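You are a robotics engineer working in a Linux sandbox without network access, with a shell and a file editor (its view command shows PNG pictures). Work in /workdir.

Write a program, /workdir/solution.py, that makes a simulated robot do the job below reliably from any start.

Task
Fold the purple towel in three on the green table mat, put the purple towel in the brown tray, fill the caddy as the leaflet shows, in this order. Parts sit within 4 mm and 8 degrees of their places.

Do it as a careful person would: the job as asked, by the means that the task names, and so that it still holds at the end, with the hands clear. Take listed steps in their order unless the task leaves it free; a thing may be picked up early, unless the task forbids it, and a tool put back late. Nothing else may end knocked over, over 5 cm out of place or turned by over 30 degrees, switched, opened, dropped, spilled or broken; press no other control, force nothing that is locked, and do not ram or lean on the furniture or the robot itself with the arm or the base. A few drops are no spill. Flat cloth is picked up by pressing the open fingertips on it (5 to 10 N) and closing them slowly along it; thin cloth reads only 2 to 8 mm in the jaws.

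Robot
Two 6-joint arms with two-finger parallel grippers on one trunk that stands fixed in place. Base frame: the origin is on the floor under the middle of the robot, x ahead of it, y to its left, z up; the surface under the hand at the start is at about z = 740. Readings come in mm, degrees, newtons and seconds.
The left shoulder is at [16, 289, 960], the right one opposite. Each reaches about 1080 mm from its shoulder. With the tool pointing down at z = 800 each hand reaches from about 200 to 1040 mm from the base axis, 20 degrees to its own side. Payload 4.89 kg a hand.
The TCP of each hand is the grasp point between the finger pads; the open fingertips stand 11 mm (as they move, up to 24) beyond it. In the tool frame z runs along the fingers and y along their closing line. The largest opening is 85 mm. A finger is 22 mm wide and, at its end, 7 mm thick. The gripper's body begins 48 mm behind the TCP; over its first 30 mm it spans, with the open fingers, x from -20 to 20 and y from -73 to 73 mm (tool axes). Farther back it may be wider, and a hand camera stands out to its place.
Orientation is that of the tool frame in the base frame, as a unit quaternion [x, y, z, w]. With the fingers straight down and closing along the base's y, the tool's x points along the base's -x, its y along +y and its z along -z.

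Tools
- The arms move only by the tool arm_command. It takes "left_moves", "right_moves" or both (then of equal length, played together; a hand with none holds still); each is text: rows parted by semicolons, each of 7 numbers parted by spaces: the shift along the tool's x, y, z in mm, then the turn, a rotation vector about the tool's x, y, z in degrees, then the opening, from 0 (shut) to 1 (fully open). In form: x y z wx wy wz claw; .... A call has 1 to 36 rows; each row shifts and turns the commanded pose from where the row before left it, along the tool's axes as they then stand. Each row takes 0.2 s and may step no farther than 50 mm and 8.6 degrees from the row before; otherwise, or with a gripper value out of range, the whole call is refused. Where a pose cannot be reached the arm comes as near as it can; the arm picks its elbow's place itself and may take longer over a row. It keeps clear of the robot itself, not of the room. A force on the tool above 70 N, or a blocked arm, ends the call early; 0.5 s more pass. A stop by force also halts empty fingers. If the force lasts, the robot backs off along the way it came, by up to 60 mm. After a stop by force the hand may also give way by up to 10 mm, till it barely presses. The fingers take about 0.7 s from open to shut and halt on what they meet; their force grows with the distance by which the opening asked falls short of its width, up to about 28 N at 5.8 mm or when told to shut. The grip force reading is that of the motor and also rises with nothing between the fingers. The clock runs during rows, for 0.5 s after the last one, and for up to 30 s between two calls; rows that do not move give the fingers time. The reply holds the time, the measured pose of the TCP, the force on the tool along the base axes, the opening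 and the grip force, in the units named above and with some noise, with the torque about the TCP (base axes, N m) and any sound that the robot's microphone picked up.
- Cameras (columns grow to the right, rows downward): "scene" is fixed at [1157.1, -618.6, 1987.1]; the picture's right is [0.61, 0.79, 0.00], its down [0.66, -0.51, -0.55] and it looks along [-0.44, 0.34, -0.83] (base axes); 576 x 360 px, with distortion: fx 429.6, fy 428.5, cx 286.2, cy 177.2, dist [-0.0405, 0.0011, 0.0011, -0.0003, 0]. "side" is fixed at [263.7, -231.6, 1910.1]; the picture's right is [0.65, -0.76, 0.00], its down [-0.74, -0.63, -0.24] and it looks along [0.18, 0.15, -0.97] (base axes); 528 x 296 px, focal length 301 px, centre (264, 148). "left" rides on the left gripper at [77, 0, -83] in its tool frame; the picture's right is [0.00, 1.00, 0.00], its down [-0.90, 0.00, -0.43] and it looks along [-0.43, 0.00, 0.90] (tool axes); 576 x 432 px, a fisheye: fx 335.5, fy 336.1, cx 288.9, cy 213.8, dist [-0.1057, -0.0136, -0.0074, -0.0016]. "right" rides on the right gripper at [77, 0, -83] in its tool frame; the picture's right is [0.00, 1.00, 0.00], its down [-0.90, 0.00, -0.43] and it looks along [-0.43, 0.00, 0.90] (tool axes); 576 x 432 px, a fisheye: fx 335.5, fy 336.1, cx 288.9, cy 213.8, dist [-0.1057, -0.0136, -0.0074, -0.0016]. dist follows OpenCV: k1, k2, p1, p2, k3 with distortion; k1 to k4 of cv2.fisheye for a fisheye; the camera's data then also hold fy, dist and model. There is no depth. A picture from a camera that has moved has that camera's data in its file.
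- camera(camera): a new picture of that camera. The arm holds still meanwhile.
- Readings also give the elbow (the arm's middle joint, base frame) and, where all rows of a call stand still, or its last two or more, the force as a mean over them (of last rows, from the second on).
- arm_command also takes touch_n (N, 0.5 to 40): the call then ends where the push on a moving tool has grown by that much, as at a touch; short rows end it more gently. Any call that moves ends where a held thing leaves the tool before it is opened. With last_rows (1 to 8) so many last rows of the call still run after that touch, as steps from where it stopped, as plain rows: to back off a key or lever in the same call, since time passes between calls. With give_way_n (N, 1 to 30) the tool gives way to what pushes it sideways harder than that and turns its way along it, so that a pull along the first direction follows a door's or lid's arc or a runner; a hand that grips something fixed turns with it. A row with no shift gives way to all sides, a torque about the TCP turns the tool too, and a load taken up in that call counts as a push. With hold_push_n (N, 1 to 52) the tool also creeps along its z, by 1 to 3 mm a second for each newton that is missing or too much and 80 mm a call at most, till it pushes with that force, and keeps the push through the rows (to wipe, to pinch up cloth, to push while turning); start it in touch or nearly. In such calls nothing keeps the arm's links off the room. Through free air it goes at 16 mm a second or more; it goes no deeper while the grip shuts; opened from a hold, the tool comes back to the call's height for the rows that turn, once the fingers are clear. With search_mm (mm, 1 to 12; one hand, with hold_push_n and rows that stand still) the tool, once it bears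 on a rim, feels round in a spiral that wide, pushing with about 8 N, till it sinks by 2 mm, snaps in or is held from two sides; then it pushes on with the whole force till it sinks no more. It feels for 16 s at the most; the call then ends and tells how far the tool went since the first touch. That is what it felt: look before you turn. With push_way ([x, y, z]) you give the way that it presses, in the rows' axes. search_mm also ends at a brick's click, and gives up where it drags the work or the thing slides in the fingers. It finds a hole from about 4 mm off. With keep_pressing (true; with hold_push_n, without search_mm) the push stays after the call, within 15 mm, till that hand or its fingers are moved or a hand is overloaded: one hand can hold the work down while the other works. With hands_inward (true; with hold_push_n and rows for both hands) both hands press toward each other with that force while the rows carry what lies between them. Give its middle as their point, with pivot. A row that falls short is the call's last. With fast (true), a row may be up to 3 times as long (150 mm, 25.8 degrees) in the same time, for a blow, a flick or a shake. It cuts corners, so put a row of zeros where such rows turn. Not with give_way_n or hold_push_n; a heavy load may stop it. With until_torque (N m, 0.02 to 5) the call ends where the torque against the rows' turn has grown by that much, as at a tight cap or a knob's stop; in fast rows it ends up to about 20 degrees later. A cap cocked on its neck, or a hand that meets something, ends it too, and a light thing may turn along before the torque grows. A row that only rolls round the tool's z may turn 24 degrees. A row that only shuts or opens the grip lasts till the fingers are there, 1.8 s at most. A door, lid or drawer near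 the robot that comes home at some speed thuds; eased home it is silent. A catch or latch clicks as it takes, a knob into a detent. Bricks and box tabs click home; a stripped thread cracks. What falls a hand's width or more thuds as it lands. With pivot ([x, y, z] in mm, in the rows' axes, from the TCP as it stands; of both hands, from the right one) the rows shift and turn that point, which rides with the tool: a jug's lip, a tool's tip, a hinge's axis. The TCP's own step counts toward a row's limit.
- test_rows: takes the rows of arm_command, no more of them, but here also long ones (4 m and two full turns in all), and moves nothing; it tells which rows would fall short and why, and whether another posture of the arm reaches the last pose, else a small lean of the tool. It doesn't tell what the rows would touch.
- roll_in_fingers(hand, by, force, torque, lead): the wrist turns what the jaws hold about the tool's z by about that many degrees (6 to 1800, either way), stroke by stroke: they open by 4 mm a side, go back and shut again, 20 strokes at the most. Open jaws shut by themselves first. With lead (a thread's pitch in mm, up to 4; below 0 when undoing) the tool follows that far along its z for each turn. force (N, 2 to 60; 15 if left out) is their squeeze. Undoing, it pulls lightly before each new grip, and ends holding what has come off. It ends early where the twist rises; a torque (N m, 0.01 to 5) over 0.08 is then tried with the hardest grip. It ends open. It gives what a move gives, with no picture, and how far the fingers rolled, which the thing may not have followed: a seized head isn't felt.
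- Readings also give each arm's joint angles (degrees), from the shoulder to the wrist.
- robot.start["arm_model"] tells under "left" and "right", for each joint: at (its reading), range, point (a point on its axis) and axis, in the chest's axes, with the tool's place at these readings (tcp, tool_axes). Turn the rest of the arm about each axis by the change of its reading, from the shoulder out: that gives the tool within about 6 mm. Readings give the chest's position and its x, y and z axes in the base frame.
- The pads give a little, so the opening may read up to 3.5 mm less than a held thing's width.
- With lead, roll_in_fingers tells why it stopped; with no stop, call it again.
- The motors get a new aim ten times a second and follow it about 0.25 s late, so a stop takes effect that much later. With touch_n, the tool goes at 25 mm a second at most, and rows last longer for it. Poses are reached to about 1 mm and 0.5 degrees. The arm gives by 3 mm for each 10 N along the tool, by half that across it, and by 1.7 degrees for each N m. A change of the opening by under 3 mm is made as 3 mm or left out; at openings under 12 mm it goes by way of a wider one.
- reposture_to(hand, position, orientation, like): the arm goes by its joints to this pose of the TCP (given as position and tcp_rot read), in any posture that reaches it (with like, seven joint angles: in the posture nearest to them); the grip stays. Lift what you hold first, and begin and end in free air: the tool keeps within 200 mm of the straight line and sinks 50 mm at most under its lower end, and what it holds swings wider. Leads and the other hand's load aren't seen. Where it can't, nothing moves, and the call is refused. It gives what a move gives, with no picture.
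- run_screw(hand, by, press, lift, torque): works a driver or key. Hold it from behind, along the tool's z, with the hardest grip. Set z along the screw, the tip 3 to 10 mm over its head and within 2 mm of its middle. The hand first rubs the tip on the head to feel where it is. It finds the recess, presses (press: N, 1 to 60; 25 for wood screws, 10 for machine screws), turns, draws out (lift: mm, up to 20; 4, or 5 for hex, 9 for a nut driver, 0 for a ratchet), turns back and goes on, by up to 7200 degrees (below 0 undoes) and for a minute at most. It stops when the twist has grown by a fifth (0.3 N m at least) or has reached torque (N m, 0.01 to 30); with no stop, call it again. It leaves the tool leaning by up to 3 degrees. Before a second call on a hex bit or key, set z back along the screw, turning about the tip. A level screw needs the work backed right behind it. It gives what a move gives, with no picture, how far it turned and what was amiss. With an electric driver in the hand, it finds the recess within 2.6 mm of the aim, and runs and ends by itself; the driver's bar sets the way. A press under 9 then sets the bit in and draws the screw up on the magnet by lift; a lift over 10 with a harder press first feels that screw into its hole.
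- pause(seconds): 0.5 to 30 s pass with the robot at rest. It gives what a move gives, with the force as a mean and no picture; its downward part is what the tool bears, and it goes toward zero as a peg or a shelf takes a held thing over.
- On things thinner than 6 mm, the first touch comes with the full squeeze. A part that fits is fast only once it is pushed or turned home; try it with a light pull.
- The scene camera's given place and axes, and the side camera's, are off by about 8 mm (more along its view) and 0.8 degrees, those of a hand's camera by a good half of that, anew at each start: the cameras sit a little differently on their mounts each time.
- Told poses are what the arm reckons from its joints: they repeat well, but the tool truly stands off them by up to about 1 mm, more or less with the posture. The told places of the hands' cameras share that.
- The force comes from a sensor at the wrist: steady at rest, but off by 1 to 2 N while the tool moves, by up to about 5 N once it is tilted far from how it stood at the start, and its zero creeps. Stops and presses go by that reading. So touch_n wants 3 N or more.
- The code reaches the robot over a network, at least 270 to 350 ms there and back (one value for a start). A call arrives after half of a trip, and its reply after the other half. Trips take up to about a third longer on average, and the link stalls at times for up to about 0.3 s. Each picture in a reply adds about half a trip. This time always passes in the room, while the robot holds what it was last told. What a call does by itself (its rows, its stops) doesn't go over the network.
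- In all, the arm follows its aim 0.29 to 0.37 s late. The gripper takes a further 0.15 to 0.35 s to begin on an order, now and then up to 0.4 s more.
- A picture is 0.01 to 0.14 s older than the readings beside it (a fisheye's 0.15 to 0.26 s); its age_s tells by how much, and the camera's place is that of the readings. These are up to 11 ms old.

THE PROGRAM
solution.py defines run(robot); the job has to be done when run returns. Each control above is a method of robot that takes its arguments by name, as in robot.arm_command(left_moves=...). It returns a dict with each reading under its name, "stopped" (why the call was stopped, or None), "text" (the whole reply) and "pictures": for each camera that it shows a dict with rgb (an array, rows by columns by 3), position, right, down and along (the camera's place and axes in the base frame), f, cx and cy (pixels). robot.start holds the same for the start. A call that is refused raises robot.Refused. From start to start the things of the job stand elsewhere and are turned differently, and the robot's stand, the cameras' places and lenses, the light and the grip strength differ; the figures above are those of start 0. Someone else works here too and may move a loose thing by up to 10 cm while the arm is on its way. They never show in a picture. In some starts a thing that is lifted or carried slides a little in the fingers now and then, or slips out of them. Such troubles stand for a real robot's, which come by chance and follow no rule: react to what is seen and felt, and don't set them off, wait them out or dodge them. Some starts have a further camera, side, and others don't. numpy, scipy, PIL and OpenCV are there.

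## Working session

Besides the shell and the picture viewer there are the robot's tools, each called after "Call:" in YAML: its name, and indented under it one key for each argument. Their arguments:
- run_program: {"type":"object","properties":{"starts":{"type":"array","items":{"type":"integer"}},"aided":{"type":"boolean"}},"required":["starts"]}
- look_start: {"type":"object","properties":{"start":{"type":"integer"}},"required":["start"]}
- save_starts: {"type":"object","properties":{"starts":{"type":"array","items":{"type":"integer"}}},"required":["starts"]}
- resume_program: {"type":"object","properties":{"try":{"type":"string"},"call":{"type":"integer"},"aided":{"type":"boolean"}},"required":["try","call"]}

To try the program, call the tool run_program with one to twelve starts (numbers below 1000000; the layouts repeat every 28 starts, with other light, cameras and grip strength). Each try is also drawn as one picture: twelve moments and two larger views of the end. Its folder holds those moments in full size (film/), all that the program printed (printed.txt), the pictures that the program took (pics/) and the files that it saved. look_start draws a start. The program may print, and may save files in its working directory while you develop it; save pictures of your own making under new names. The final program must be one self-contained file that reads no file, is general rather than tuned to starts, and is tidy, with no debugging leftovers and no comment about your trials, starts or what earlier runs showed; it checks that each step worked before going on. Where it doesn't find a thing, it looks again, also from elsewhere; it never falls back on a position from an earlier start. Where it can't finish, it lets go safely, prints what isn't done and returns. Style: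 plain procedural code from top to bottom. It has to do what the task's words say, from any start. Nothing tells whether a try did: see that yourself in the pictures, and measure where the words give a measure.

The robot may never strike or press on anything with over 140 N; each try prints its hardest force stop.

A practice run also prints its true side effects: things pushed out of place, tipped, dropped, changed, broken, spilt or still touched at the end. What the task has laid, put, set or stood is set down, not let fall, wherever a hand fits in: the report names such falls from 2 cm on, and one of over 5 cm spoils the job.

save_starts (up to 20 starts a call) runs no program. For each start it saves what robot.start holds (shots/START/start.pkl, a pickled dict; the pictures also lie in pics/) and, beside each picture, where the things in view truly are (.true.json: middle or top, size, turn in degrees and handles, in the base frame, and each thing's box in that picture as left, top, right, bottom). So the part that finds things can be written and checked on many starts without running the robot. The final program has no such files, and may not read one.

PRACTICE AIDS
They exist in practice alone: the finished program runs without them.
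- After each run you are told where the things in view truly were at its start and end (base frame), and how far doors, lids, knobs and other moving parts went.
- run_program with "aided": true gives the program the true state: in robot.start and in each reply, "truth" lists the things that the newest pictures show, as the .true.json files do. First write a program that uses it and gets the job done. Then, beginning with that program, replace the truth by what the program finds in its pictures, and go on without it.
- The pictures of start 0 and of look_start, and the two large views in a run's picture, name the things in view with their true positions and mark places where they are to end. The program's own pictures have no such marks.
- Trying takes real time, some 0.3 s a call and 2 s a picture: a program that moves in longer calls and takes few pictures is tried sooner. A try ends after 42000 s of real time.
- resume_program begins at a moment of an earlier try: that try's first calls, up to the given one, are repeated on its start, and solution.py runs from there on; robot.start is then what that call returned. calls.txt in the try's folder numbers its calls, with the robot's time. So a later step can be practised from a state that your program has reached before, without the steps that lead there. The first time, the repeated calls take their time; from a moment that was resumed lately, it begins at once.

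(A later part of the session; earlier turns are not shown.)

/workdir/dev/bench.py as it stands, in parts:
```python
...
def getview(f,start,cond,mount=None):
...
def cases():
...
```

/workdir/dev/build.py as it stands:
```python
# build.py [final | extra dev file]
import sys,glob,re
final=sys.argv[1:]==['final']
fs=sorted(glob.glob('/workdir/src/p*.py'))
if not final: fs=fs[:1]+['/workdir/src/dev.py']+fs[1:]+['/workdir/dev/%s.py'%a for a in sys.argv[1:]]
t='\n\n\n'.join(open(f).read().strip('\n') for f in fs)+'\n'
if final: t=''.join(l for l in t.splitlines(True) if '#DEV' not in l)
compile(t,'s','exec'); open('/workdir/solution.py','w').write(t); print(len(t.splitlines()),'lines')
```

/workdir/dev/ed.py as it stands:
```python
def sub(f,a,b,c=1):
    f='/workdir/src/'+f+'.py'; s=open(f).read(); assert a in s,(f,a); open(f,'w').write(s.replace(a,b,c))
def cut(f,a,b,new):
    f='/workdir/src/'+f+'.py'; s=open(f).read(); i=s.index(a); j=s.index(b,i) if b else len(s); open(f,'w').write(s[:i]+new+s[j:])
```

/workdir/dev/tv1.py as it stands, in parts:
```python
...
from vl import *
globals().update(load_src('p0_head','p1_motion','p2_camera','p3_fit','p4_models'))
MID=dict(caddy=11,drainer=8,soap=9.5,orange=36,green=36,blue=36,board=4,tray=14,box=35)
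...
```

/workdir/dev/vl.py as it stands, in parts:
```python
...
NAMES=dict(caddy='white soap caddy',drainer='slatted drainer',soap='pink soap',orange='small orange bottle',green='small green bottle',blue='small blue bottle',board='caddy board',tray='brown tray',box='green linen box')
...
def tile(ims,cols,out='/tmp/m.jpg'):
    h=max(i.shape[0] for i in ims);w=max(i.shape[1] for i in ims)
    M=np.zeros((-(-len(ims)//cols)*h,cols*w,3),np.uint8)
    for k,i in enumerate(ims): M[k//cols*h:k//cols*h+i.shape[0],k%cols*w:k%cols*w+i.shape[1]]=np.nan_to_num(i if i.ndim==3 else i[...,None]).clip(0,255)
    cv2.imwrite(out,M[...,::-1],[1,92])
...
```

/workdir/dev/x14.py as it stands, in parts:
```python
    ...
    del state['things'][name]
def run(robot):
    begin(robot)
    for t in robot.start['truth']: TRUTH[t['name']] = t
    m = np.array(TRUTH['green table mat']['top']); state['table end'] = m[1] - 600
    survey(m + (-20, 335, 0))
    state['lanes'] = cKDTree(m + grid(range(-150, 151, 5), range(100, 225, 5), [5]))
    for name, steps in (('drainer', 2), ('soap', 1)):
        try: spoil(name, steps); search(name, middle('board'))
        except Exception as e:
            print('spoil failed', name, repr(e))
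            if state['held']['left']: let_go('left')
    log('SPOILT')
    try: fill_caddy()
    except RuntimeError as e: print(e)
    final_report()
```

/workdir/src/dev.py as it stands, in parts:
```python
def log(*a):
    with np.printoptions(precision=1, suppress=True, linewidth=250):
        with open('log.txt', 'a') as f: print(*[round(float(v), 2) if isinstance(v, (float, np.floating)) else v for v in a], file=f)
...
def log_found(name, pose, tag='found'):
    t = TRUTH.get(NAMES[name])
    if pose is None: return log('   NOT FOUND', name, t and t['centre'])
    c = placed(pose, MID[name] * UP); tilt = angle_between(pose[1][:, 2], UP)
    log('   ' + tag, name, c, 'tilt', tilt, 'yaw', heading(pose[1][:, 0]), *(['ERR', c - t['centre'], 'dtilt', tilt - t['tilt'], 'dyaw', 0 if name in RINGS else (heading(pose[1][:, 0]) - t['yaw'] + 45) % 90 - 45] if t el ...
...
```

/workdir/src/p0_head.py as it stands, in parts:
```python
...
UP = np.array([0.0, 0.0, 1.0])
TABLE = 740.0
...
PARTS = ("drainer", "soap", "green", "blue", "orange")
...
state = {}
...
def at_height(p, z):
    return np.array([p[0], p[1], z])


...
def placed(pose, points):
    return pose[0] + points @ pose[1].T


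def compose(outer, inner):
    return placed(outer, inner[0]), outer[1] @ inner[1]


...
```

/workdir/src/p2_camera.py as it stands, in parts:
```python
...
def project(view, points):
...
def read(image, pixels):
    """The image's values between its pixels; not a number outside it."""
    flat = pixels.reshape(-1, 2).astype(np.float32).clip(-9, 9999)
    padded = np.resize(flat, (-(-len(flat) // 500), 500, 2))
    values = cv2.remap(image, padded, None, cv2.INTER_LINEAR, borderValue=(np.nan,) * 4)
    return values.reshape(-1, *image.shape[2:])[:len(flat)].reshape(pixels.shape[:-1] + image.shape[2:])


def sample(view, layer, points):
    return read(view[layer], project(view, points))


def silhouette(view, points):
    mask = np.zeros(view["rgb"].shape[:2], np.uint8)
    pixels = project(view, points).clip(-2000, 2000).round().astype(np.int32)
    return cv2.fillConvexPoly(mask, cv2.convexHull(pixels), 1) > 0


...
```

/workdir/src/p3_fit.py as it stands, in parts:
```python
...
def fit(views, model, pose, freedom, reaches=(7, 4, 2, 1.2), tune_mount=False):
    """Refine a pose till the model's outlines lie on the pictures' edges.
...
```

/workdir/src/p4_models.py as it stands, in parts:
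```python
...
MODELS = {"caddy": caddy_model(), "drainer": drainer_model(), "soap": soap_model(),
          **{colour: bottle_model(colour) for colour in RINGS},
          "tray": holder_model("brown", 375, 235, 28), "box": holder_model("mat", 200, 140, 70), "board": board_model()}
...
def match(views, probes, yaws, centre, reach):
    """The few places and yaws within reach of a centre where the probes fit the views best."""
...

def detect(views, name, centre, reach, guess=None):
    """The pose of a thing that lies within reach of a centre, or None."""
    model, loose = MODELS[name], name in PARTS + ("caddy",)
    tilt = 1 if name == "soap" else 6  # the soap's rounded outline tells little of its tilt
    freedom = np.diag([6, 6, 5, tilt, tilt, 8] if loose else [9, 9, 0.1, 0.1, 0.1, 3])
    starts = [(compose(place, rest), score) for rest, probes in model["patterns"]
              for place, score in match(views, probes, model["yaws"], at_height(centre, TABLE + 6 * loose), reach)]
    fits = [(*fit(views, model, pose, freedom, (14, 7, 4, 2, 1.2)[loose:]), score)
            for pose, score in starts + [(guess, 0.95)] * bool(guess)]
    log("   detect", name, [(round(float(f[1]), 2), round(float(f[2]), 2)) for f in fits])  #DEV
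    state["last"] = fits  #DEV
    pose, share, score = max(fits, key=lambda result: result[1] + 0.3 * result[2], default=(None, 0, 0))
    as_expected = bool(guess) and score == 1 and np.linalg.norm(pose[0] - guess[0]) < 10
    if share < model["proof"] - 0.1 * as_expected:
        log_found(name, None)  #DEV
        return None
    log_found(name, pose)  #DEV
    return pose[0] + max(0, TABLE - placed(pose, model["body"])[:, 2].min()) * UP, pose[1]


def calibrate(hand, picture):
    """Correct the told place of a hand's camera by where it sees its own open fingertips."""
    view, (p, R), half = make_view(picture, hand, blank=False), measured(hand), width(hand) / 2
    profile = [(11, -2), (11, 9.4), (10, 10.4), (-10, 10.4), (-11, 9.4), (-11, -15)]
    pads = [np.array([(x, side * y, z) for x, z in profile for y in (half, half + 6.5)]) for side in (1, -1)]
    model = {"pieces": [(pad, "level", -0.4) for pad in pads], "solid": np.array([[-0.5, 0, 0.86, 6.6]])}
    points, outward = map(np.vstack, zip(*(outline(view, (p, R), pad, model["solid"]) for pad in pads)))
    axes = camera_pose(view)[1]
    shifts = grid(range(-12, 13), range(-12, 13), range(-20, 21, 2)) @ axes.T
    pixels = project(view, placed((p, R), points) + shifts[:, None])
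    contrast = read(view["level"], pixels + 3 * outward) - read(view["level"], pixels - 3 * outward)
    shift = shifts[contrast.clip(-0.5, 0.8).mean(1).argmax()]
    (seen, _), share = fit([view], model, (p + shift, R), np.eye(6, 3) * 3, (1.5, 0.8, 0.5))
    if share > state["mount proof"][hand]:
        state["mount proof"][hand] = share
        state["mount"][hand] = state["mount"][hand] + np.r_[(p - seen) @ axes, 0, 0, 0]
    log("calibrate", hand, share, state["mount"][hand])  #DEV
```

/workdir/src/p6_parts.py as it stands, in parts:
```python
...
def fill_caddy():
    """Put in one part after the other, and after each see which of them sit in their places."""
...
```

```bash
cd /workdir && for d in $(ls -d runs/067_*); do echo == $d; grep -E "^(PICK|PLACE|SPOIL|FINAL|GRASP|CARRY|NO WAY)|NOT FOUND|found (drainer|soap)" $d/log.txt | grep -vE "(PICK|PLACE) (green|blue|orange)" | sed 's/np.float64//g; s/array//g' | cut -c1-130; done
```

```text
== runs/067_start500002
   found drainer [528.  226.4 755.3] tilt 0.39 yaw 106.14 ERR [-1.  -0.6 -0.7] dtilt 0.39 dyaw 0.14
   found soap [510.3 107.9 755.6] tilt 0.07 yaw 172.33 ERR [-0.7 -1.1 -1.4] dtilt 0.07 dyaw 0.33
PICK drainer left ((19.88725851398615), ([ 0.2, -0.7, -0.6]), (-73.5907314248269), (52, 74))
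   found drainer [527.7 227.  755.9] tilt 0.22 yaw 106.03 ERR [-1.3 -0.  -0.1] dtilt 0.22 dyaw 0.03
SPOIL drainer 0 [555.5 200.2 789. ]
PICK drainer left ((18.841224428014947), ([ 0.3, -0.6, -0.8]), (-60.51530535018683), (52, 74))
   found drainer [559.2 192.9 788. ] tilt 90.46 yaw -51.27 ERR [-0.8 -0.1 -1. ] dtilt 0.46 dyaw 8.73
SPOIL drainer 1 [534.5 297.5 756. ]
   found drainer [533.2 300.6 745.6] tilt 179.43 yaw 89.99 ERR [-26.8 107.6 -43.4] dtilt 89.43 dyaw -30.01
PICK soap left ((24.981223444572237), ([-0.1, -0.8, -0.6]), (82.26529305715293), (56, 78))
   found soap [510.6 108.  758.2] tilt 0.07 yaw 172.11 ERR [-0.4 -1.   1.2] dtilt 0.07 dyaw 0.11
SPOIL soap 0 [528.5 172.4 766. ]
   found soap [520.3 166.8 766. ] tilt 89.68 yaw 119.94 ERR [ 9.3 57.8  9. ] dtilt 89.68 dyaw 37.94
SPOILT
PICK drainer left ((24.45294123211489), ([-0. , -0.8, -0.6]), (90.66176540143611), (52, 74))
   found drainer [533.7 300.5 747. ] tilt 179.02 yaw 90.04 ERR [-26.3 107.5 -42. ] dtilt 89.02 dyaw -29.96
PLACE drainer False [530.5 290.6 781. ] [ 0.3  0.6 -0.8] 60.0
PICK drainer left ((21.970769340147765), ([-0.3, -0.6, -0.8]), (59.634616751847076), (52, 74))
   NOT FOUND drainer [534.0, 296.0, 781.0]
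   NOT FOUND drainer [534.0, 296.0, 781.0]
   NOT FOUND drainer [534.0, 296.0, 781.0]
   NOT FOUND drainer [534.0, 296.0, 781.0]
   NOT FOUND drainer [534.0, 296.0, 781.0]
   NOT FOUND drainer [534.0, 296.0, 781.0]
   NOT FOUND drainer [534.0, 296.0, 781.0]
   NOT FOUND drainer [534.0, 296.0, 781.0]
   NOT FOUND drainer [534.0, 296.0, 781.0]
   NOT FOUND drainer [534.0, 296.0, 781.0]
   NOT FOUND drainer [534.0, 296.0, 781.0]
FINAL drainer [ 210.5 -134.3   22. ] tilt 90 0 yaw 71.0
FINAL soap [198.8  -6.2   7. ] tilt 90 0 yaw -49.0
FINAL green [ 54.2 156.2  22. ] tilt 1 0 yaw 75.0
FINAL blue [250.9 124.2  17. ] tilt 0 0 yaw 45.0
FINAL orange [110.1  57.1  25. ] tilt 0 0 yaw -63.0
== runs/067_start500004
   found drainer [408.4 251.8 753.4] tilt 5.99 yaw 89.85 ERR [ 5.4 -0.2  0.4] dtilt -5.01 dyaw 0.85
   NOT FOUND soap [451.0, 27.0, 749.0]
   NOT FOUND soap [451.0, 27.0, 749.0]
PICK drainer left ((23.816118709444), ([ 0.1, -0.8, -0.6]), (82.70148386805003), (52, 74))
   found drainer [403.8 252.2 752.4] tilt 10.61 yaw 89.0 ERR [ 0.8  0.2 -0.6] dtilt -0.39 dyaw 0.0
SPOIL drainer 0 [432.3 310.7 781.2]
PICK drainer left ((21.99022816596328), ([-0.3, -0.6, -0.8]), (59.87785207454102), (52, 74))
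   found drainer [429.  304.3 780.1] tilt 90.39 yaw -80.71 ERR [ 0.   0.3 -0.9] dtilt 0.39 dyaw 39.29
SPOILT
PICK drainer left ((21.93155083154674), ([ 0.3,  0.6, -0.8]), (59.14438539433425), (52, 74))
   found drainer [428.9 304.  780. ] tilt 90.86 yaw -93.83 ERR [-0.1  0.  -1. ] dtilt 0.86 dyaw 26.17
PLACE drainer False [428.6 329.7 740.2] [-0.4 -0.7 -0.6] 60.0
PICK drainer left ((21.99084866329993), ([-0.4, -0.7, -0.6]), (59.88560829124912), (52, 74))
   found drainer [428.5 329.9 747.8] tilt 0.29 yaw 60.41 ERR [-0.5 -0.1 -0.2] dtilt 0.29 dyaw -0.59
PLACE drainer True [633.  170.  757.2] [-0.  -0.8 -0.6] 90.37
   found soap [698.8 211.4 766.2] tilt 0.01 yaw 89.46 ERR [247.8 184.4  17.2] dtilt 0.01 dyaw 43.46
   NOT FOUND soap [451.0, 27.0, 749.0]
   found soap [689.6 220.6 767.6] tilt 0.01 yaw -0.41 ERR [238.6 193.6  18.6] dtilt 0.01 dyaw 43.59
PICK soap left ((77.5664621392848), ([-0.1, -0.7, -0.7]), (89.58077674105982), (56, 78))
   NOT FOUND soap [451.0, 27.0, 749.0]
   found soap [688.4 116.8 762.6] tilt 0.1 yaw 178.63 ERR [237.4  89.8  13.6] dtilt 0.1 dyaw 42.63
   NOT FOUND soap [451.0, 27.0, 749.0]
   found soap [630.8 113.7 760.7] tilt 89.8 yaw -0.74 ERR [179.8  86.7  11.7] dtilt 89.8 dyaw 43.26
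FINAL drainer [  0.4 -24.    6. ] tilt 0 0 yaw 0.0
FINAL soap [ 146.6 -205.5  -10. ] tilt 0 0 yaw -43.0
FINAL green [  41.9 -165.3   25. ] tilt 0 0 yaw -88.0
FINAL blue [ -56.3 -156.    25. ] tilt 0 0 yaw -45.0
FINAL orange [136.4 -81.6  -1. ] tilt 90 0 yaw 88.0
== runs/067_start500039
   found drainer [251.2 243.6 757.9] tilt 2.0 yaw 107.17 ERR [ 2.2 -0.4  1.9] dtilt 2.0 dyaw -0.83
   found soap [317.6 132.5 754.8] tilt 0.36 yaw 83.84 ERR [-0.4 -0.5 -2.2] dtilt 0.36 dyaw 0.84
PICK drainer left ((29.714028113664693), ([-0.2,  0.6, -0.8]), (-71.42535142080865), (52, 74))
   found drainer [249.2 243.5 755.9] tilt 0.33 yaw 107.93 ERR [ 0.2 -0.5 -0.1] dtilt 0.33 dyaw -0.07
SPOIL drainer 0 [320.8 320.9 781.2]
   found drainer [325.4 327.3 780.2] tilt 89.87 yaw 140.42 ERR [ 0.4 -0.7 -0.8] dtilt -0.13 dyaw -9.58
PICK drainer right ((63.98260730535576), ([ 0.2,  0.6, -0.8]), (59.782591316947006), (52, 74))
   found drainer [326.1 327.8 780.1] tilt 90.46 yaw -109.5 ERR [ 1.1 -0.2 -0.9] dtilt 0.46 dyaw 10.5
SPOIL drainer 1 [337.8 340.9 756.2]
   found drainer [337.4 340.8 745.2] tilt 179.52 yaw 121.49 ERR [ 12.4  12.8 -35.8] dtilt 89.52 dyaw -28.51
   found soap [318.3 132.7 758.4] tilt 0.18 yaw 83.1 ERR [ 0.3 -0.3  1.4] dtilt 0.18 dyaw 0.1
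   found soap [318.3 132.7 758.5] tilt 0.16 yaw 83.23 ERR [ 0.3 -0.3  1.5] dtilt 0.16 dyaw 0.23
PICK soap left ((17.850029868093284), ([-0.8,  0.1, -0.6]), (-6.874626648833964), (56, 78))
   found soap [318.3 132.7 757.6] tilt 0.08 yaw 83.45 ERR [ 0.3 -0.3  0.6] dtilt 0.08 dyaw 0.45
SPOIL soap 0 [299.1 142.3 766.1]
   found soap [298.6 132.2 765. ] tilt 90.44 yaw 0.01 ERR [-19.4  -0.8   8. ] dtilt 90.44 dyaw 7.01
SPOILT
   found drainer [337.8 339.8 746.7] tilt 179.2 yaw 121.67 ERR [ 12.8  11.8 -34.3] dtilt 89.2 dyaw -28.33
   found drainer [337.6 339.9 746.9] tilt 179.46 yaw 121.54 ERR [ 12.6  11.9 -34.1] dtilt 89.46 dyaw -28.46
PICK drainer left ((28.652745507657023), ([-0.3,  0.6, -0.7]), (-58.1593188457128), (52, 74))
   found drainer [337.6 339.7 746.3] tilt 179.79 yaw 121.6 ERR [ 12.6  11.7 -34.7] dtilt 89.79 dyaw -28.4
PLACE drainer False [364.2  46.9 781. ] [ 0.   0.7 -0.7] 90.0
PICK drainer left ((24.361952027017892), ([ 0. , -0.6, -0.8]), (89.52440033772366), (52, 74))
   found drainer [361.9  54.9 785.5] tilt 91.09 yaw -84.17 ERR [-0.1 -0.1 -0.5] dtilt 0.09 dyaw -0.17
PLACE drainer False [364.2  46.9 781. ] [-0.  -0.6 -0.8] 90.0
PICK drainer left ((24.428851228095233), ([ 0. , -0.6, -0.8]), (90.36064035119041), (52, 74))
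   found drainer [358.3 109.3 754.8] tilt 179.75 yaw 95.37 ERR [ 0.3  0.3 -1.2] dtilt -0.25 dyaw 0.37
PICK drainer left ((20.76767896460889), ([-0.1,  0.8, -0.6]), (-84.59598705761114), (52, 74))
   found drainer [358.5 108.5 755. ] tilt 179.16 yaw 95.33 ERR [ 0.5 -0.5 -1. ] dtilt -0.84 dyaw 0.33
PLACE drainer False [368.2  61.9 781. ] [-0.3 -0.6 -0.8] -120.0
PICK drainer left ((22.029294558640238), ([ 0.3,  0.6, -0.8]), (60.36618198300299), (52, 74))
   found drainer [389.4  94.5 760.7] tilt 12.91 yaw 57.58 ERR [ 0.4  0.5 -0.3] dtilt -0.09 dyaw -0.42
PICK drainer left ((21.806362631680866), ([ 0.2,  0.2, -1. ]), (57.57953289601082), (52, 74))
   found drainer [389.3  94.6 760. ] tilt 12.81 yaw 57.67 ERR [ 0.3  0.6 -1. ] dtilt -0.19 dyaw -0.33
PLACE drainer True [457.1 184.7 758.3] [-0.  0. -1.] 90.1
PICK soap left ((22.395884672491334), ([ 0. ,  0.6, -0.8]), (-89.94855840614169), (56, 78))
   found soap [298.6 132.  766.4] tilt 90.14 yaw 0.25 ERR [-0.4  0.   0.4] dtilt 0.14 dyaw 0.25
PLACE soap False [286.1 132.8 748.1] [ 0.   0.8 -0.6] 90.0
PICK soap left ((22.390585137069678), ([ 0., -0., -1.]), (-89.88231421337098), (56, 78))
   found soap [286.4 133.  758.4] tilt 0.11 yaw -0.04 ERR [ 0.4 -0.   1.4] dtilt 0.11 dyaw -0.04
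PLACE soap True [458.  184.7 774.3] [-0.  0. -1.] 0.14
FINAL drainer [ -0. -25.   6.] tilt 0 0 yaw 0.0
FINAL soap [ -0. -24.  23.] tilt 0 0 yaw 0.0
FINAL green [ 0. 33. 34.] tilt 0 0 yaw -8.0
FINAL blue [45. 33. 34.] tilt 0 0 yaw 3.0
FINAL orange [-46.  34.  34.] tilt 0 0 yaw -51.0
== runs/067_start500075
   found drainer [377.9 166.6 750.1] tilt 13.04 yaw 119.79 ERR [-0.1  0.6 -2.9] dtilt 2.04 dyaw -0.21
   NOT FOUND soap [456.0, -19.0, 749.0]
   NOT FOUND soap [456.0, -19.0, 749.0]
PICK drainer left ((27.888014390886855), ([-0.2,  0.7, -0.7]), (-48.60017988608571), (52, 74))
   found drainer [378.8 165.8 752.2] tilt 10.92 yaw 120.41 ERR [ 0.8 -0.2 -0.8] dtilt -0.08 dyaw 0.41
   found drainer [378.6 165.7 752.7] tilt 10.76 yaw 120.43 ERR [ 0.6 -0.3 -0.3] dtilt -0.24 dyaw 0.43
PICK drainer left ((17.76662143884581), ([-0.3,  0.7, -0.6]), (-47.08276798557264), (52, 74))
   found drainer [378.6 165.7 752.6] tilt 10.99 yaw 120.49 ERR [ 0.6 -0.3 -0.4] dtilt -0.01 dyaw 0.49
SPOIL drainer 0 [411.9 252.9 781.2]
PICK drainer left ((21.200000000000138), ([ 0. ,  0.6, -0.8]), (-90.00000000000172), (52, 74))
   found drainer [410.4 258.9 778.7] tilt 92.92 yaw -120.31 ERR [-1.6 -2.1 -2.3] dtilt 2.92 dyaw -30.31
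SPOIL drainer 1 [440.7 157.6 764.1]
   found drainer [441.8 158.2 755.5] tilt 179.76 yaw 61.29 ERR [-0.2 -0.8 -0.5] dtilt -0.24 dyaw 0.29
SPOILT
   found drainer [442.3 158.4 755.2] tilt 179.62 yaw 61.46 ERR [ 0.3 -0.6 -0.8] dtilt -0.38 dyaw 0.46
FINAL drainer [-159.1  180.9   -3. ] tilt 180 0 yaw 27.0
FINAL soap [-247.    25.5  -10. ] tilt 0 0 yaw -25.0
FINAL green [-157.    -7.5   -2. ] tilt 84 0 yaw -33.0
FINAL blue [-73.7 164.3  25. ] tilt 0 0 yaw 38.0
FINAL orange [-127.   112.2   25. ] tilt 0 0 yaw 30.0
```

```bash
cd /workdir && grep -h -B1 -E "found drainer.*tilt (8|9)[0-9]\.|NOT FOUND drainer" runs/067_*/log.txt | grep detect | sed 's/.*), (/(/' | tr '\n' ' '; echo; grep -h "last look\|in hand" runs/067_start500039/log.txt | cut -c1-70 | head -24; grep -n -B4 "found soap" runs/067_start500004/log.txt | grep -E "view|detect" | cut -c1-150; grep -n -B4 "NOT FOUND drainer" runs/067_start500002/log.txt | grep -E "view" | head -2; grep -h "view" runs/067_start500004/log.txt | cut -d' ' -f7- | head -20 | tr '\n' ' '
```

```text
(0.88, 0.95)] (0.69, 0.88)] (0.89, 0.95)] (0.6, 0.95)] (0.34, 0.9)] (0.32, 0.89)] (0.25, 0.92)] (0.33, 0.84)] (0.35, 0.95)] (0.37, 0.92)] (0.34, 0.83)] (0.22, 0.91)] (0.38, 0.98)] (0.36, 0.93)] (0.67, 0.95)] (0.75, 0.95)] (0.79, 0.95)] (0.8, 0.95)] (0.84, 0.62)] (0.96, 0.95)] (0.97, 0.95)] (0.96, 0.95)] (0.87, 0.95)] (0.66, 0.95)] 
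   last look 0.86 [-0.  -0.1  0. ]
   last look 0.73 [0.2 0.3 0. ]
   in hand 0.8 [ 0.1 -0.2 -0.6] [-0.  -0.5 -0. ]
   last look 0.93 [0.9 1.5 0. ]
   last look 0.86 [-0. -0.  0.]
   in hand 0.78 [ 0.1 -0.2 -0.1] [ 0.  -0.4 -0. ]
   last look 0.74 [ 0.3 -0.   0. ]
   in hand 0.7 [-0.6  0.1 -0.4] [ 0.  -0.7 -0. ]
   last look 0.97 [-0.1 -0.1  0. ]
   last look 0.74 [-0.6  0.2  0. ]
   in hand 0.84 [ 0.  -0.1 -0.2] [ 0.  -0.7 -0. ]
   last look 0.74 [ 0.1 -0.2  0. ]
   in hand 0.82 [ 0.  -0.1 -1.1] [ 0.  -0.2 -0. ]
   last look 0.93 [ 0.1 -0.4  0. ]
   in hand 0.77 [-0.7 -0.  -0.1] [ 0.  -1.1 -0. ]
   last look 0.72 [ 0.3 -0.6  0. ]
   in hand 0.63 [-0.2 -0.  -0. ] [-0.  0. -0.]
   last look 0.92 [-0.2 -0.1  0. ]
   in hand 0.66 [ 0.4  0.1 -0.1] [-0.   0.8 -0. ]
   last look 0.85 [0.5 0.8 0. ]
   in hand 0.9 [-0.3 -0.2 -0.7] [ 0.  -0.2  0. ]
   last look 1.0 [-0.  -0.2  0. ]
   in hand 0.97 [-0.5 -0.1  0.2] [-0.  0. -0.]
   last look 1.0 [-0.2  0.2  0. ]
137-   view 25 left [0.07]
139-   view 26 left [0.06]
140-   detect soap [(0.53, 1.0), (0.49, 0.94), (0.45, 0.86), (0.6, 0.85), (0.38, 1.0), (0.42, 0.79), (0.31, 0.69), (0.29, 0.68)]
149-   view 29 left [0.14, 0.04]
151-   view 30 left [0.14, 0.06]
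152-   detect soap [(0.46, 1.0), (0.58, 0.85), (0.28, 0.79), (0.26, 0.77), (0.41, 1.0), (0.37, 0.79), (0.52, 0.76), (0.51, 0.74)]
162-   view 33 left [0.12, 0.09]
164-   view 34 left [0.08]
165-   detect soap [(0.28, 1.0), (0.62, 0.94), (0.57, 0.88), (0.35, 0.86), (0.41, 1.0), (0.35, 0.84), (0.25, 0.82), (0.25, 0.75)]
174-   view 37 left [0.1]
176-   view 38 left [0.08]
177-   detect soap [(0.46, 1.0), (0.51, 0.96), (0.56, 0.95), (0.34, 0.93), (0.58, 1.0), (0.3, 0.85), (0.53, 0.72), (0.57, 0.71)]
139-   view 26 left [0.02]
141-   view 27 left [0.03]
[0.06] [0.05] [0.07] [0.05] [0.15, 0.07] [0.08] [0.12, 0.02] [0.05] [0.08] [0.22, 0.15, 0.18, 0.21, 0.22, 0.27] [0.15, 0.09] [0.21, 0.05] [0.08] [0.07] [0.23, 0.24, 0.03] [0.14, 0.11, 0.03] [0.11, 0.09] [0.16, 0.04] [0.07] [0.13, 0.12, 0.16, 0.14, 0.09] 
```

```bash
cd /workdir && cat > /tmp/u.py <<'E'
import sys; sys.path.insert(0,'/workdir/dev')
from bench import *
from vl import tile
def stat(vs,p):
    return [round(float((v['pink'][S.silhouette(v,S.placed(p,S.MODELS['soap']['body']))]>0.7).mean()),2) for v in vs]
ims=[]
for ks in ((25,26),(29,30),(33,34),(37,38)):
    vs=[getview('runs/067_start500004/v%03d.pkl'%k,500004,'none')[0] for k in ks]
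    p=S.detect(vs,'soap',np.array([600,170,740.]),(200,200)); p=p or max(S.state['last'],key=lambda f:f[1])[0]; print(p[0],stat(vs,p))
    for v in vs:
        c=S.project(v,p[0]).astype(int)
        for im in (v['rgb'],np.dstack([v['pink']*255]*3)): ims.append(np.pad(np.nan_to_num(im),((75,75),(75,75),(0,0)))[c[1]:c[1]+150,c[0]:c[0]+150])
tile(ims,8,'/workdir/pics/a.jpg')
for cond in ('none','over'):
  out=[]
  for s,r,n,kind,ks,mk in cases():
    if n=='soap' and kind=='survey':
        vs=[getview(r+'/v%03d.pkl'%k,s,cond)[0] for k in ks]; d=getview(r+'/v%03d.pkl'%mk,s,cond)[1]; t=d['truth'][NAMES[n]]
        p=S.detect(vs,n,np.array(d['truth']['caddy board']['centre']),(300,260))
        if p: out.append((max(stat(vs,p)),s,round(np.linalg.norm(p[0]+(0,0,9.5)-t['centre']))))
  print(cond,sorted(out))
E
python3 /tmp/u.py
```

```text
[698.9 211.4 756.6] [0.0, 0.0]
[697.9 210.1 761.7] [0.04, 0.0]
[689.6 223.1 750.2] [0.08, 0.0]
[630.9 123.2 760.8] [0.04, 0.0]
none [(0.48, 26, 3), (0.68, 3, 3), (0.73, 4, 1), (0.76, 18, 7), (0.79, 0, 5), (0.79, 2, 6), (0.81, 17, 1), (0.81, 21, 6), (0.85, 9, 2), (0.87, 10, 4), (0.91, 13, 1), (0.92, 14, 2), (0.93, 16, 1), (0.94, 6, 2), (0.94, 7, 1), (0.96, 1, 4), (0.96, 12, 1), (0.96, 15, 2), (0.96, 24, 3), (0.97, 5, 2), (0.98, 25, 0), (0.99, 19, 1), (0.99, 27, 2)]
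over [(0.12, 3, 1), (0.28, 12, 4), (0.45, 0, 1), (0.47, 26, 1), (0.64, 18, 7), (0.76, 9, 1), (0.8, 19, 3), (0.85, 10, 3), (0.88, 16, 1), (0.9, 13, 2), (0.92, 14, 1), (0.93, 1, 2), (0.93, 6, 1), (0.95, 7, 1), (0.95, 15, 1), (0.95, 27, 2), (0.96, 24, 2), (0.97, 5, 2), (0.97, 25, 3)]
```

View /workdir/pics/a.jpg

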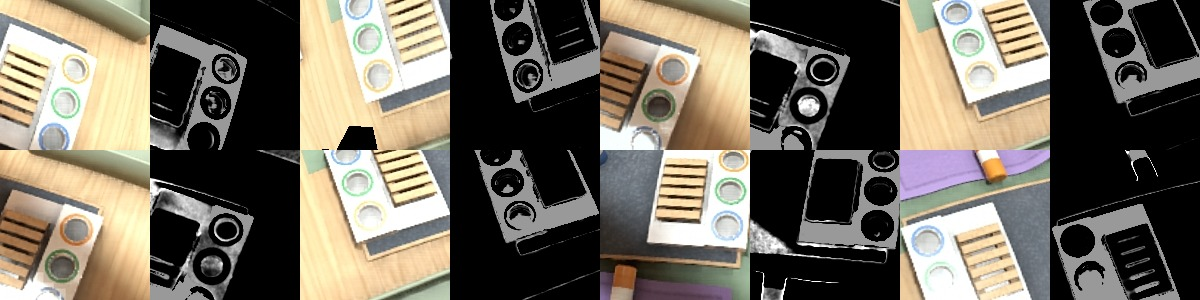

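```bash
cd /workdir && python3 - <<'E'
import sys; sys.path.insert(0,'dev')
from ed import *
cut('p4_models','def detect(','def calibrate','''def shows_pink(views, pose):
    """Whether a soap at this pose shows its own colour in some view, and not just glare."""
    body = placed(pose, MODELS["soap"]["body"] * (0.85, 0.85, 1))
    return any((sample(view, "pink", body) > 0.7).mean() > 0.2 for view in views)


def detect(views, name, centre, reach, guess=None):
    """The pose of a thing that lies within reach of a centre, or None. Where it is guessed, less proof will do."""
    model, loose = MODELS[name], name in PARTS + ("caddy",)
    tilt = 1 if name == "soap" else 6  # the soap's rounded outline tells little of its tilt
    freedom = np.diag([6, 6, 5, tilt, tilt, 8] if loose else [9, 9, 0.1, 0.1, 0.1, 3])
    starts = [(compose(place, rest), score) for rest, probes in model["patterns"]
              for place, score in match(views, probes, model["yaws"], at_height(centre, TABLE + 6 * loose), reach)]
    best, most = None, 0
    state["last"] = []  #DEV
    for start, score in starts + [(guess, 0.95)] * bool(guess):
        pose, share = fit(views, model, start, freedom, (14, 7, 4, 2, 1.2)[loose:])
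        state["last"].append((pose, share, score))  #DEV
        guessed = bool(guess) and np.linalg.norm(pose[0] - guess[0]) < 10
        proven = share > model["proof"] - 0.1 * (guessed and (score == 1 or name == "drainer"))
        if proven and share + 0.3 * score > most and (name != "soap" or guessed or shows_pink(views, pose)):
            sunk = max(0, TABLE - placed(pose, model["body"])[:, 2].min())
            best, most = (pose[0] + sunk * UP, pose[1]), share + 0.3 * score
    log("   detect", name, [(round(float(f[1]), 2), round(float(f[2]), 2)) for f in state["last"]]); log_found(name, best)  #DEV
    return best


''')
s=open('dev/x14.py').read()
s=s.replace("def run(robot):\n","def run(robot):\n    global flat_holds\n    keep = flat_holds\n").replace("            print('spoil failed'","            flat_holds = keep; print('spoil failed'").replace("    try: fill_caddy()","    global clear\n    clear = lambda lanes: None\n    try: fill_caddy()")
open('dev/x14.py','w').write(s)
E
python3 dev/build.py x14; python3 -c "
print([(s,s%28) for s in (500000,500008,500010,500012,500016,500017,500018,500020,500021)])"
```

```text
1734 lines
[(500000, 4), (500008, 12), (500010, 14), (500012, 16), (500016, 20), (500017, 21), (500018, 22), (500020, 24), (500021, 25)]
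```

Call:
run_program:
  starts: [500002,500008,500012,500017,500020]
  aided: true

```text
start 500002: the program ran to its end; ended at 753 s after 388 calls; force stops 0; side effects: none; picture: runs/068_start500002/film.png
truly, at the start (base frame, mm): purple towel middle [605.0, -209.0, 743.0], its own corners [[449.0, -433.0, 744.0], [747.0, -436.0, 743.0], [755.0, 6.0, 745.0], [457.0, 9.0, 743.0]], 100% lying open; green table mat top [605.0, -210.0, 740.0], turned -90.0 degrees; tray top [602.0, -614.0, 745.0], turned -103.0 degrees; white soap caddy middle [715.0, 124.0, 759.0], turned 169.0 degrees; slatted drainer middle [529.0, 227.0, 756.0], turned -74.0 degrees; pink soap middle [511.0, 109.0, 757.0], turned 172.0 degrees; small orange bottle middle [596.0, 89.0, 784.0], turned -74.0 degrees; small green bottle middle [632.0, -19.0, 781.0], turned -116.0 degrees; small blue bottle middle [445.0, 50.0, 776.0], turned -146.0 degrees; caddy board middle [638.0, 141.0, 744.0], turned -91.0 degrees; brown tray middle [602.0, -614.0, 754.0], turned -103.0 degrees; green linen box middle [733.0, 324.0, 775.0], turned -88.0 degrees
truly, at the end (base frame, mm): 
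the drainer does not sit in its place

start 500008: the program ran to its end; ended at 675 s after 316 calls; force stops 0; side effects: none; picture: runs/068_start500008/film.png
truly, at the start (base frame, mm): purple towel middle [555.0, -109.0, 743.0], its own corners [[399.0, -333.0, 744.0], [697.0, -336.0, 743.0], [705.0, 106.0, 745.0], [407.0, 109.0, 743.0]], 100% lying open; green table mat top [555.0, -110.0, 740.0], turned -90.0 degrees; tray top [562.0, -470.0, 745.0], turned -86.0 degrees; white soap caddy middle [695.0, 214.0, 759.0], turned -88.0 degrees; slatted drainer middle [376.0, 289.0, 755.0], turned 36.0 degrees; pink soap middle [559.0, 204.0, 757.0], turned 165.0 degrees; small orange bottle middle [484.0, 82.0, 781.0], turned -62.0 degrees; small green bottle middle [562.0, 88.0, 781.0], turned -98.0 degrees; small blue bottle middle [568.0, 313.0, 784.0], turned -35.0 degrees; caddy board middle [540.0, 235.0, 744.0], turned -90.0 degrees; green linen box middle [710.0, 420.0, 775.0], turned -90.0 degrees; leaflet middle [922.0, 57.0, 873.0], turned -75.0 degrees; brown tray middle [562.0, -470.0, 754.0], turned -86.0 degrees
truly, at the end (base frame, mm): purple towel middle [555.0, -109.0, 743.0], its own corners [[399.0, -333.0, 744.0], [697.0, -336.0, 743.0], [705.0, 106.0, 745.0], [407.0, 109.0, 743.0]], 100% lying open; green table mat top [555.0, -110.0, 740.0], turned -90.0 degrees; tray top [562.0, -470.0, 745.0], turned -86.0 degrees; white soap caddy middle [696.0, 214.0, 759.0], turned -88.0 degrees; slatted drainer middle [671.0, 214.0, 768.0], turned -88.0 degrees; pink soap middle [674.0, 213.0, 786.0], turned -88.0 degrees; small orange bottle middle [733.0, 259.0, 788.0], turned -119.0 degrees; small green bottle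 middle [735.0, 215.0, 788.0], turned -99.0 degrees; small blue bottle middle [736.0, 170.0, 788.0], turned 40.0 degrees; caddy board middle [540.0, 235.0, 744.0], turned -90.0 degrees; green linen box middle [710.0, 420.0, 775.0], turned -90.0 degrees; leaflet middle [922.0, 57.0, 873.0], turned -75.0 degrees; brown tray middle [562.0, -470.0, 754.0], turned -86.0 degrees; banded pack of pillowcases middle [478.0, -886.0, 967.0], turned 179.0 degrees; banded pack of pillowcases middle [478.0, -886.0, 932.0], turned -178.0 degrees; banded pack of pillowcases middle [477.0, -886.0, 897.0], turned -178.0 degrees

start 500012: the program ran to its end; ended at 544 s after 258 calls; force stops 0; side effects: none; picture: runs/068_start500012/film.png
truly, at the start (base frame, mm): purple towel middle [555.0, -109.0, 743.0], its own corners [[399.0, -333.0, 744.0], [697.0, -336.0, 743.0], [705.0, 106.0, 745.0], [407.0, 109.0, 742.0]], 100% lying open; green table mat top [555.0, -110.0, 740.0], turned -90.0 degrees; tray top [540.0, -508.0, 745.0], turned -94.0 degrees; white soap caddy middle [647.0, 152.0, 759.0], turned -85.0 degrees; slatted drainer middle [405.0, 286.0, 756.0], turned 102.0 degrees; pink soap middle [422.0, 180.0, 757.0], turned 0.0 degrees; small orange bottle middle [540.0, 152.0, 784.0], turned -107.0 degrees; small green bottle middle [413.0, 98.0, 781.0], turned 20.0 degrees; small blue bottle middle [604.0, 263.0, 784.0], turned -64.0 degrees; caddy board middle [540.0, 235.0, 744.0], turned -90.0 degrees; green linen box middle [634.0, 424.0, 775.0], turned -87.0 degrees; leaflet middle [912.0, 57.0, 873.0], turned -90.0 degrees; brown tray middle [540.0, -508.0, 754.0], turned -94.0 degrees
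truly, at the end (base frame, mm): purple towel middle [555.0, -109.0, 743.0], its own corners [[399.0, -333.0, 744.0], [697.0, -336.0, 743.0], [705.0, 106.0, 744.0], [406.0, 109.0, 743.0]], 100% lying open; green table mat top [555.0, -110.0, 740.0], turned -90.0 degrees; tray top [540.0, -508.0, 745.0], turned -94.0 degrees; white soap caddy middle [649.0, 152.0, 759.0], turned -85.0 degrees; slatted drainer middle [624.0, 150.0, 765.0], turned 95.0 degrees; pink soap middle [624.0, 149.0, 782.0], turned 95.0 degrees; small orange bottle middle [679.0, 200.0, 793.0], turned -165.0 degrees; small green bottle middle [683.0, 155.0, 793.0], turned 23.0 degrees; small blue bottle middle [686.0, 111.0, 793.0], turned -117.0 degrees; caddy board middle [540.0, 235.0, 744.0], turned -90.0 degrees; leaflet middle [912.0, 57.0, 873.0], turned -90.0 degrees; brown tray middle [540.0, -508.0, 754.0], turned -94.0 degrees; green linen box middle [634.0, 424.0, 775.0], turned -87.0 degrees; banded pack of pillowcases middle [478.0, -886.0, 967.0], turned 179.0 degrees; banded pack of pillowcases middle [478.0, -886.0, 932.0], turned -178.0 degrees; banded pack of pillowcases middle [478.0, -886.0, 897.0], turned -178.0 degrees

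start 500017: the program ran to its end; ended at 785 s after 398 calls; force stops 0; side effects: none; picture: runs/068_start500017/film.png
truly, at the start (base frame, mm): purple towel middle [555.0, -159.0, 743.0], its own corners [[399.0, -383.0, 744.0], [697.0, -386.0, 743.0], [705.0, 56.0, 745.0], [407.0, 59.0, 743.0]], 100% lying open; green table mat top [555.0, -160.0, 740.0], turned -90.0 degrees; tray top [568.0, -557.0, 745.0], turned -76.0 degrees; white soap caddy middle [695.0, 164.0, 759.0], turned 159.0 degrees; slatted drainer middle [422.0, 225.0, 756.0], turned -90.0 degrees; pink soap middle [570.0, 28.0, 755.0], turned -143.0 degrees; small orange bottle middle [430.0, 27.0, 781.0], turned -56.0 degrees; small green bottle middle [466.0, 148.0, 784.0], turned 159.0 degrees; small blue bottle middle [493.0, 213.0, 784.0], turned 127.0 degrees; caddy board middle [540.0, 185.0, 744.0], turned -90.0 degrees; green linen box middle [710.0, 370.0, 775.0], turned -90.0 degrees; brown tray middle [568.0, -557.0, 754.0], turned -76.0 degrees; leaflet middle [905.0, 1.0, 873.0], turned -91.0 degrees
truly, at the end (base frame, mm): purple towel middle [555.0, -159.0, 743.0], its own corners [[399.0, -383.0, 744.0], [697.0, -386.0, 743.0], [705.0, 56.0, 745.0], [407.0, 59.0, 743.0]], 100% lying open; green table mat top [555.0, -160.0, 740.0], turned -90.0 degrees; tray top [568.0, -557.0, 745.0], turned -76.0 degrees; white soap caddy middle [695.0, 164.0, 759.0], turned 159.0 degrees; slatted drainer middle [579.0, 236.0, 789.0], turned 151.0 degrees; pink soap middle [536.0, 137.0, 766.0], turned -150.0 degrees; small orange bottle middle [430.0, 27.0, 781.0], turned -56.0 degrees; small green bottle middle [466.0, 148.0, 784.0], turned 159.0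 degrees; small blue bottle middle [493.0, 213.0, 784.0], turned 127.0 degrees; caddy board middle [540.0, 185.0, 744.0], turned -90.0 degrees; green linen box middle [710.0, 370.0, 775.0], turned -90.0 degrees; brown tray middle [568.0, -557.0, 754.0], turned -76.0 degrees; leaflet middle [905.0, 1.0, 873.0], turned -91.0 degrees
the drainer does not sit in its place

start 500020: the program ran to its end; ended at 290 s after 135 calls; force stops 0; side effects: none; picture: runs/068_start500020/film.png
truly, at the start (base frame, mm): purple towel middle [555.0, -109.0, 743.0], its own corners [[399.0, -333.0, 744.0], [697.0, -336.0, 743.0], [705.0, 106.0, 745.0], [407.0, 109.0, 743.0]], 100% lying open; green table mat top [555.0, -110.0, 740.0], turned -90.0 degrees; tray top [555.0, -534.0, 745.0], turned -90.0 degrees; white soap caddy middle [675.0, 139.0, 759.0], turned 95.0 degrees; slatted drainer middle [444.0, 261.0, 756.0], turned -47.0 degrees; pink soap middle [559.0, 150.0, 757.0], turned -58.0 degrees; small orange bottle middle [545.0, 83.0, 781.0], turned 148.0 degrees; small green bottle middle [417.0, 76.0, 781.0], turned -10.0 degrees; small blue bottle middle [525.0, 337.0, 776.0], turned 104.0 degrees; caddy board middle [587.0, 211.0, 744.0], turned -90.0 degrees; brown tray middle [555.0, -534.0, 754.0], turned -90.0 degrees; green linen box middle [678.0, 402.0, 775.0], turned -95.0 degrees
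truly, at the end (base frame, mm): purple towel middle [555.0, -109.0, 743.0], its own corners [[399.0, -333.0, 744.0], [697.0, -336.0, 743.0], [705.0, 106.0, 745.0], [407.0, 109.0, 743.0]], 100% lying open; green table mat top [555.0, -110.0, 740.0], turned -90.0 degrees; tray top [555.0, -534.0, 745.0], turned -90.0 degrees; white soap caddy middle [674.0, 139.0, 759.0], turned 95.0 degrees; slatted drainer middle [699.0, 142.0, 765.0], turned 95.0 degrees; pink soap middle [573.0, 264.0, 766.0], turned -60.0 degrees; small orange bottle middle [545.0, 83.0, 781.0], turned 148.0 degrees; small green bottle middle [417.0, 76.0, 781.0], turned -10.0 degrees; small blue bottle middle [525.0, 337.0, 776.0], turned 104.0 degrees; caddy board middle [587.0, 211.0, 744.0], turned -90.0 degrees; green linen box middle [678.0, 402.0, 775.0], turned -95.0 degrees; brown tray middle [555.0, -534.0, 754.0], turned -90.0 degrees; leaflet middle [919.0, -10.0, 873.0], turned -93.0 degrees; banded pack of pillowcases middle [478.0, -886.0, 967.0], turned 179.0 degrees; banded pack of pillowcases middle [478.0, -886.0, 932.0], turned -178.0 degrees; banded pack of pillowcases middle [478.0, -886.0, 897.0], turned -178.0 degrees
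no hand gets round the soap
```

```bash
cd /workdir && for d in $(ls -d runs/068_*); do echo == $d; sed -n '/^SPOILT/,$p' $d/log.txt | grep -E "^(PLACE|GRASP|CARRY|NO WAY)|NOT FOUND|found (drainer|soap)" | grep -vE "(PICK|PLACE) (green|blue|orange)" | sed 's/ yaw.*//' | cut -c1-60; done; python3 dev/build.py
```

```text
== runs/068_start500002
   found drainer [532.8 300.8 748.6] tilt 178.87
PLACE drainer False [530.2 290.5 781. ] [ 0.3  0.6 -0.8] 60.
   found drainer [533.  295.2 782.5] tilt 85.68
PLACE drainer False [527.2 280.5 781. ] [-0.6 -0.3 -0.8] 30.
   found drainer [531.2 281.  781.1] tilt 89.71
PLACE drainer False [527.2 280.5 781. ] [-0.6 -0.3 -0.8] 30.
   found drainer [533.1 284.1 781.2] tilt 90.5
PLACE drainer False [527.2 280.5 781. ] [-0.6 -0.3 -0.8] 30.
   found drainer [535.4 285.1 781.2] tilt 89.69
PLACE drainer False [527.2 280.5 781. ] [-0.6 -0.3 -0.8] 30.
   found drainer [534.6 284.7 781.1] tilt 90.36
PLACE drainer False [526.1 284.5 781. ] [-0.6  0.  -0.8] -0.
   found drainer [535.2 284.4 781.1] tilt 89.72
PLACE drainer False [526.1 284.5 781. ] [-0.6  0.  -0.8] -0.
   found drainer [534.5 284.1 781.5] tilt 88.93
PLACE drainer False [526.1 284.5 781. ] [-0.6  0.  -0.8] -0.
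   found drainer [533.9 284.7 781.2] tilt 89.55
PLACE drainer False [526.1 284.5 781. ] [-0.6  0.  -0.8] 0.0
   found drainer [532.6 283.1 781.5] tilt 92.23
PLACE drainer False [526.1 284.5 781. ] [-0.6  0.  -0.8] 0.0
   found drainer [534.5 283.7 781.8] tilt 92.88
PLACE drainer False [526.1 284.5 781. ] [-0.6  0.  -0.8] -0.
   found drainer [536.4 283.8 781.7] tilt 92.7
PLACE drainer False [526.1 284.5 781. ] [-0.6  0.  -0.8] -0.
   found drainer [536.6 284.3 781.7] tilt 92.68
PLACE drainer False [526.1 284.5 781. ] [-0.6 -0.  -0.8] 0.0
   found drainer [535.3 283.6 782. ] tilt 93.54
PLACE drainer False [526.1 284.5 781. ] [-0.6 -0.  -0.8] 0.0
   found drainer [536.7 285.  781.9] tilt 93.1
PLACE drainer False [526.1 284.5 781. ] [-0.6 -0.  -0.8] 0.0
   found drainer [536.4 285.4 781.8] tilt 92.44
PLACE drainer False [526.1 284.5 781. ] [-0.6  0.  -0.8] 0.0
   found drainer [535.8 284.7 781.7] tilt 92.71
PLACE drainer False [526.1 284.5 781. ] [-0.6  0.  -0.8] 0.0
   found drainer [591.6 281.6 748.4] tilt 179.46
== runs/068_start500008
   found drainer [435.8 260.3 754.8] tilt 179.42
GRASP FAILED False 74.1
   found drainer [498.7 234.5 754.8] tilt 179.79
   found drainer [498.7 234.4 755.6] tilt 179.23
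   found drainer [498.7 234.4 754.5] tilt 179.68
PLACE drainer False [495.1 277.5 789.1] [-0.6 -0.3 -0.8] 30.
   found drainer [487.9 272.9 786.8] tilt 89.85
   found drainer [488.3 273.6 787.6] tilt 90.56
PLACE drainer False [436.2 247.5 748.1] [-0.4  0.7 -0.6] -60
   found drainer [429.6 259.5 755.7] tilt 0.25
PLACE drainer True [669.6 212.8 760.5] [-0.1  0.  -1. ] -87.
   found soap [567.  222.  766.8] tilt 90.66
PLACE soap False [462.2 234.5 748.1] [-0.7  0.4 -0.6] -30.0
   found soap [463.2 233.6 758.6] tilt 0.33
PLACE soap True [672.3 212.9 776.3] [-0.1  0.  -1. ] 92.02
== runs/068_start500012
   found drainer [486.4 276.4 754.8] tilt 179.65
PLACE drainer False [491.3 268.  789. ] [-0.3  0.6 -0.8] -60
   found drainer [487.5 274.9 788.4] tilt 90.01
PLACE drainer False [487.3 274.9 748. ] [ 0.4 -0.7 -0.6] 120
   found drainer [487.4 274.6 755.9] tilt 0.44
PLACE drainer True [621.9 150.7 757.2] [-0. -0. -1.] -84.91
   found soap [422.7 183.6 765.6] tilt 90.88
   found soap [422.5 183.6 766.6] tilt 90.58
PLACE soap False [422.3 209.9 748. ] [-0.  -0.8 -0.6] -90.0
   found soap [422.1 209.6 759.5] tilt 0.22
PLACE soap True [623.6 150.9 773.2] [-0. -0. -1.] -85.04
== runs/068_start500017
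   found drainer [448.5 339.4 748.1] tilt 179.9
PLACE drainer False [570.1 236.6 789.2] [ 0.6 -0.  -0.8] -0.
   found drainer [576.6 236.  788.4] tilt 90.54
PLACE drainer False [571.1 240.6 789.2] [-0.6  0.3 -0.8] -30
   found drainer [579.1 235.8 788.6] tilt 90.34
PLACE drainer False [571.1 240.6 789.2] [-0.6  0.3 -0.8] -30
   found drainer [578.  236.9 788.3] tilt 90.16
PLACE drainer False [571.1 240.6 789.2] [-0.6  0.3 -0.8] -30
   found drainer [577.6 235.4 788.3] tilt 91.09
PLACE drainer False [571.1 240.6 789.2] [-0.6  0.3 -0.8] -30
   found drainer [579.6 235.1 788.7] tilt 90.35
PLACE drainer False [571.1 240.6 789.2] [-0.6  0.3 -0.8] -30
   found drainer [580.9 234.7 788.8] tilt 89.98
PLACE drainer False [571.1 240.6 789.2] [-0.6  0.3 -0.8] -30
   found drainer [577.7 235.3 788.4] tilt 90.39
PLACE drainer False [571.1 240.6 789.2] [-0.6  0.3 -0.8] -30
   found drainer [577.4 236.7 788.6] tilt 91.88
PLACE drainer False [571.1 240.6 789.2] [-0.6  0.3 -0.8] -30
   found drainer [580.2 234.1 788.3] tilt 93.04
PLACE drainer False [571.1 240.6 789.2] [-0.6  0.3 -0.8] -30
   found drainer [579.9 234.3 788.5] tilt 93.73
PLACE drainer False [571.1 240.6 789.2] [-0.6  0.3 -0.8] -30
   found drainer [580.2 234.8 788.3] tilt 93.25
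PLACE drainer False [571.1 240.6 789.2] [-0.6  0.3 -0.8] -30
   found drainer [581.  234.  788.7] tilt 92.24
PLACE drainer False [571.1 240.6 789.2] [-0.6  0.3 -0.8] -30
   found drainer [578.4 236.5 788.5] tilt 90.32
PLACE drainer False [571.1 240.6 789.2] [-0.6  0.3 -0.8] -30
   found drainer [576.7 236.9 788.2] tilt 92.11
PLACE drainer False [571.1 240.6 789.2] [-0.6  0.3 -0.8] -30
   found drainer [580.2 235.5 788.3] tilt 90.18
PLACE drainer False [571.1 240.6 789.2] [-0.6  0.3 -0.8] -30
   found drainer [577.7 235.7 788.5] tilt 90.65
PLACE drainer False [571.1 240.6 789.2] [-0.6  0.3 -0.8] -30
   found drainer [578.7 237.  788.7] tilt 90.68
PLACE drainer False [571.1 240.6 789.2] [-0.6  0.3 -0.8] -30
== runs/068_start500020
   found drainer [482.3 236.4 755. ] tilt 179.96
PLACE drainer False [482.9 245.  789. ] [-0.  -0.6 -0.8] 90.
   found drainer [483.5 236.8 788.3] tilt 90.53
PLACE drainer False [483. 211. 748.] [ 0.4 -0.7 -0.6] -60.0
   found drainer [482.9 212.7 756.3] tilt 0.17
PLACE drainer True [700.7 141.6 757.3] [ 0. -0. -1.] -85.28
   found soap [573.4 263.8 766.4] tilt 90.26
1685 lines
```

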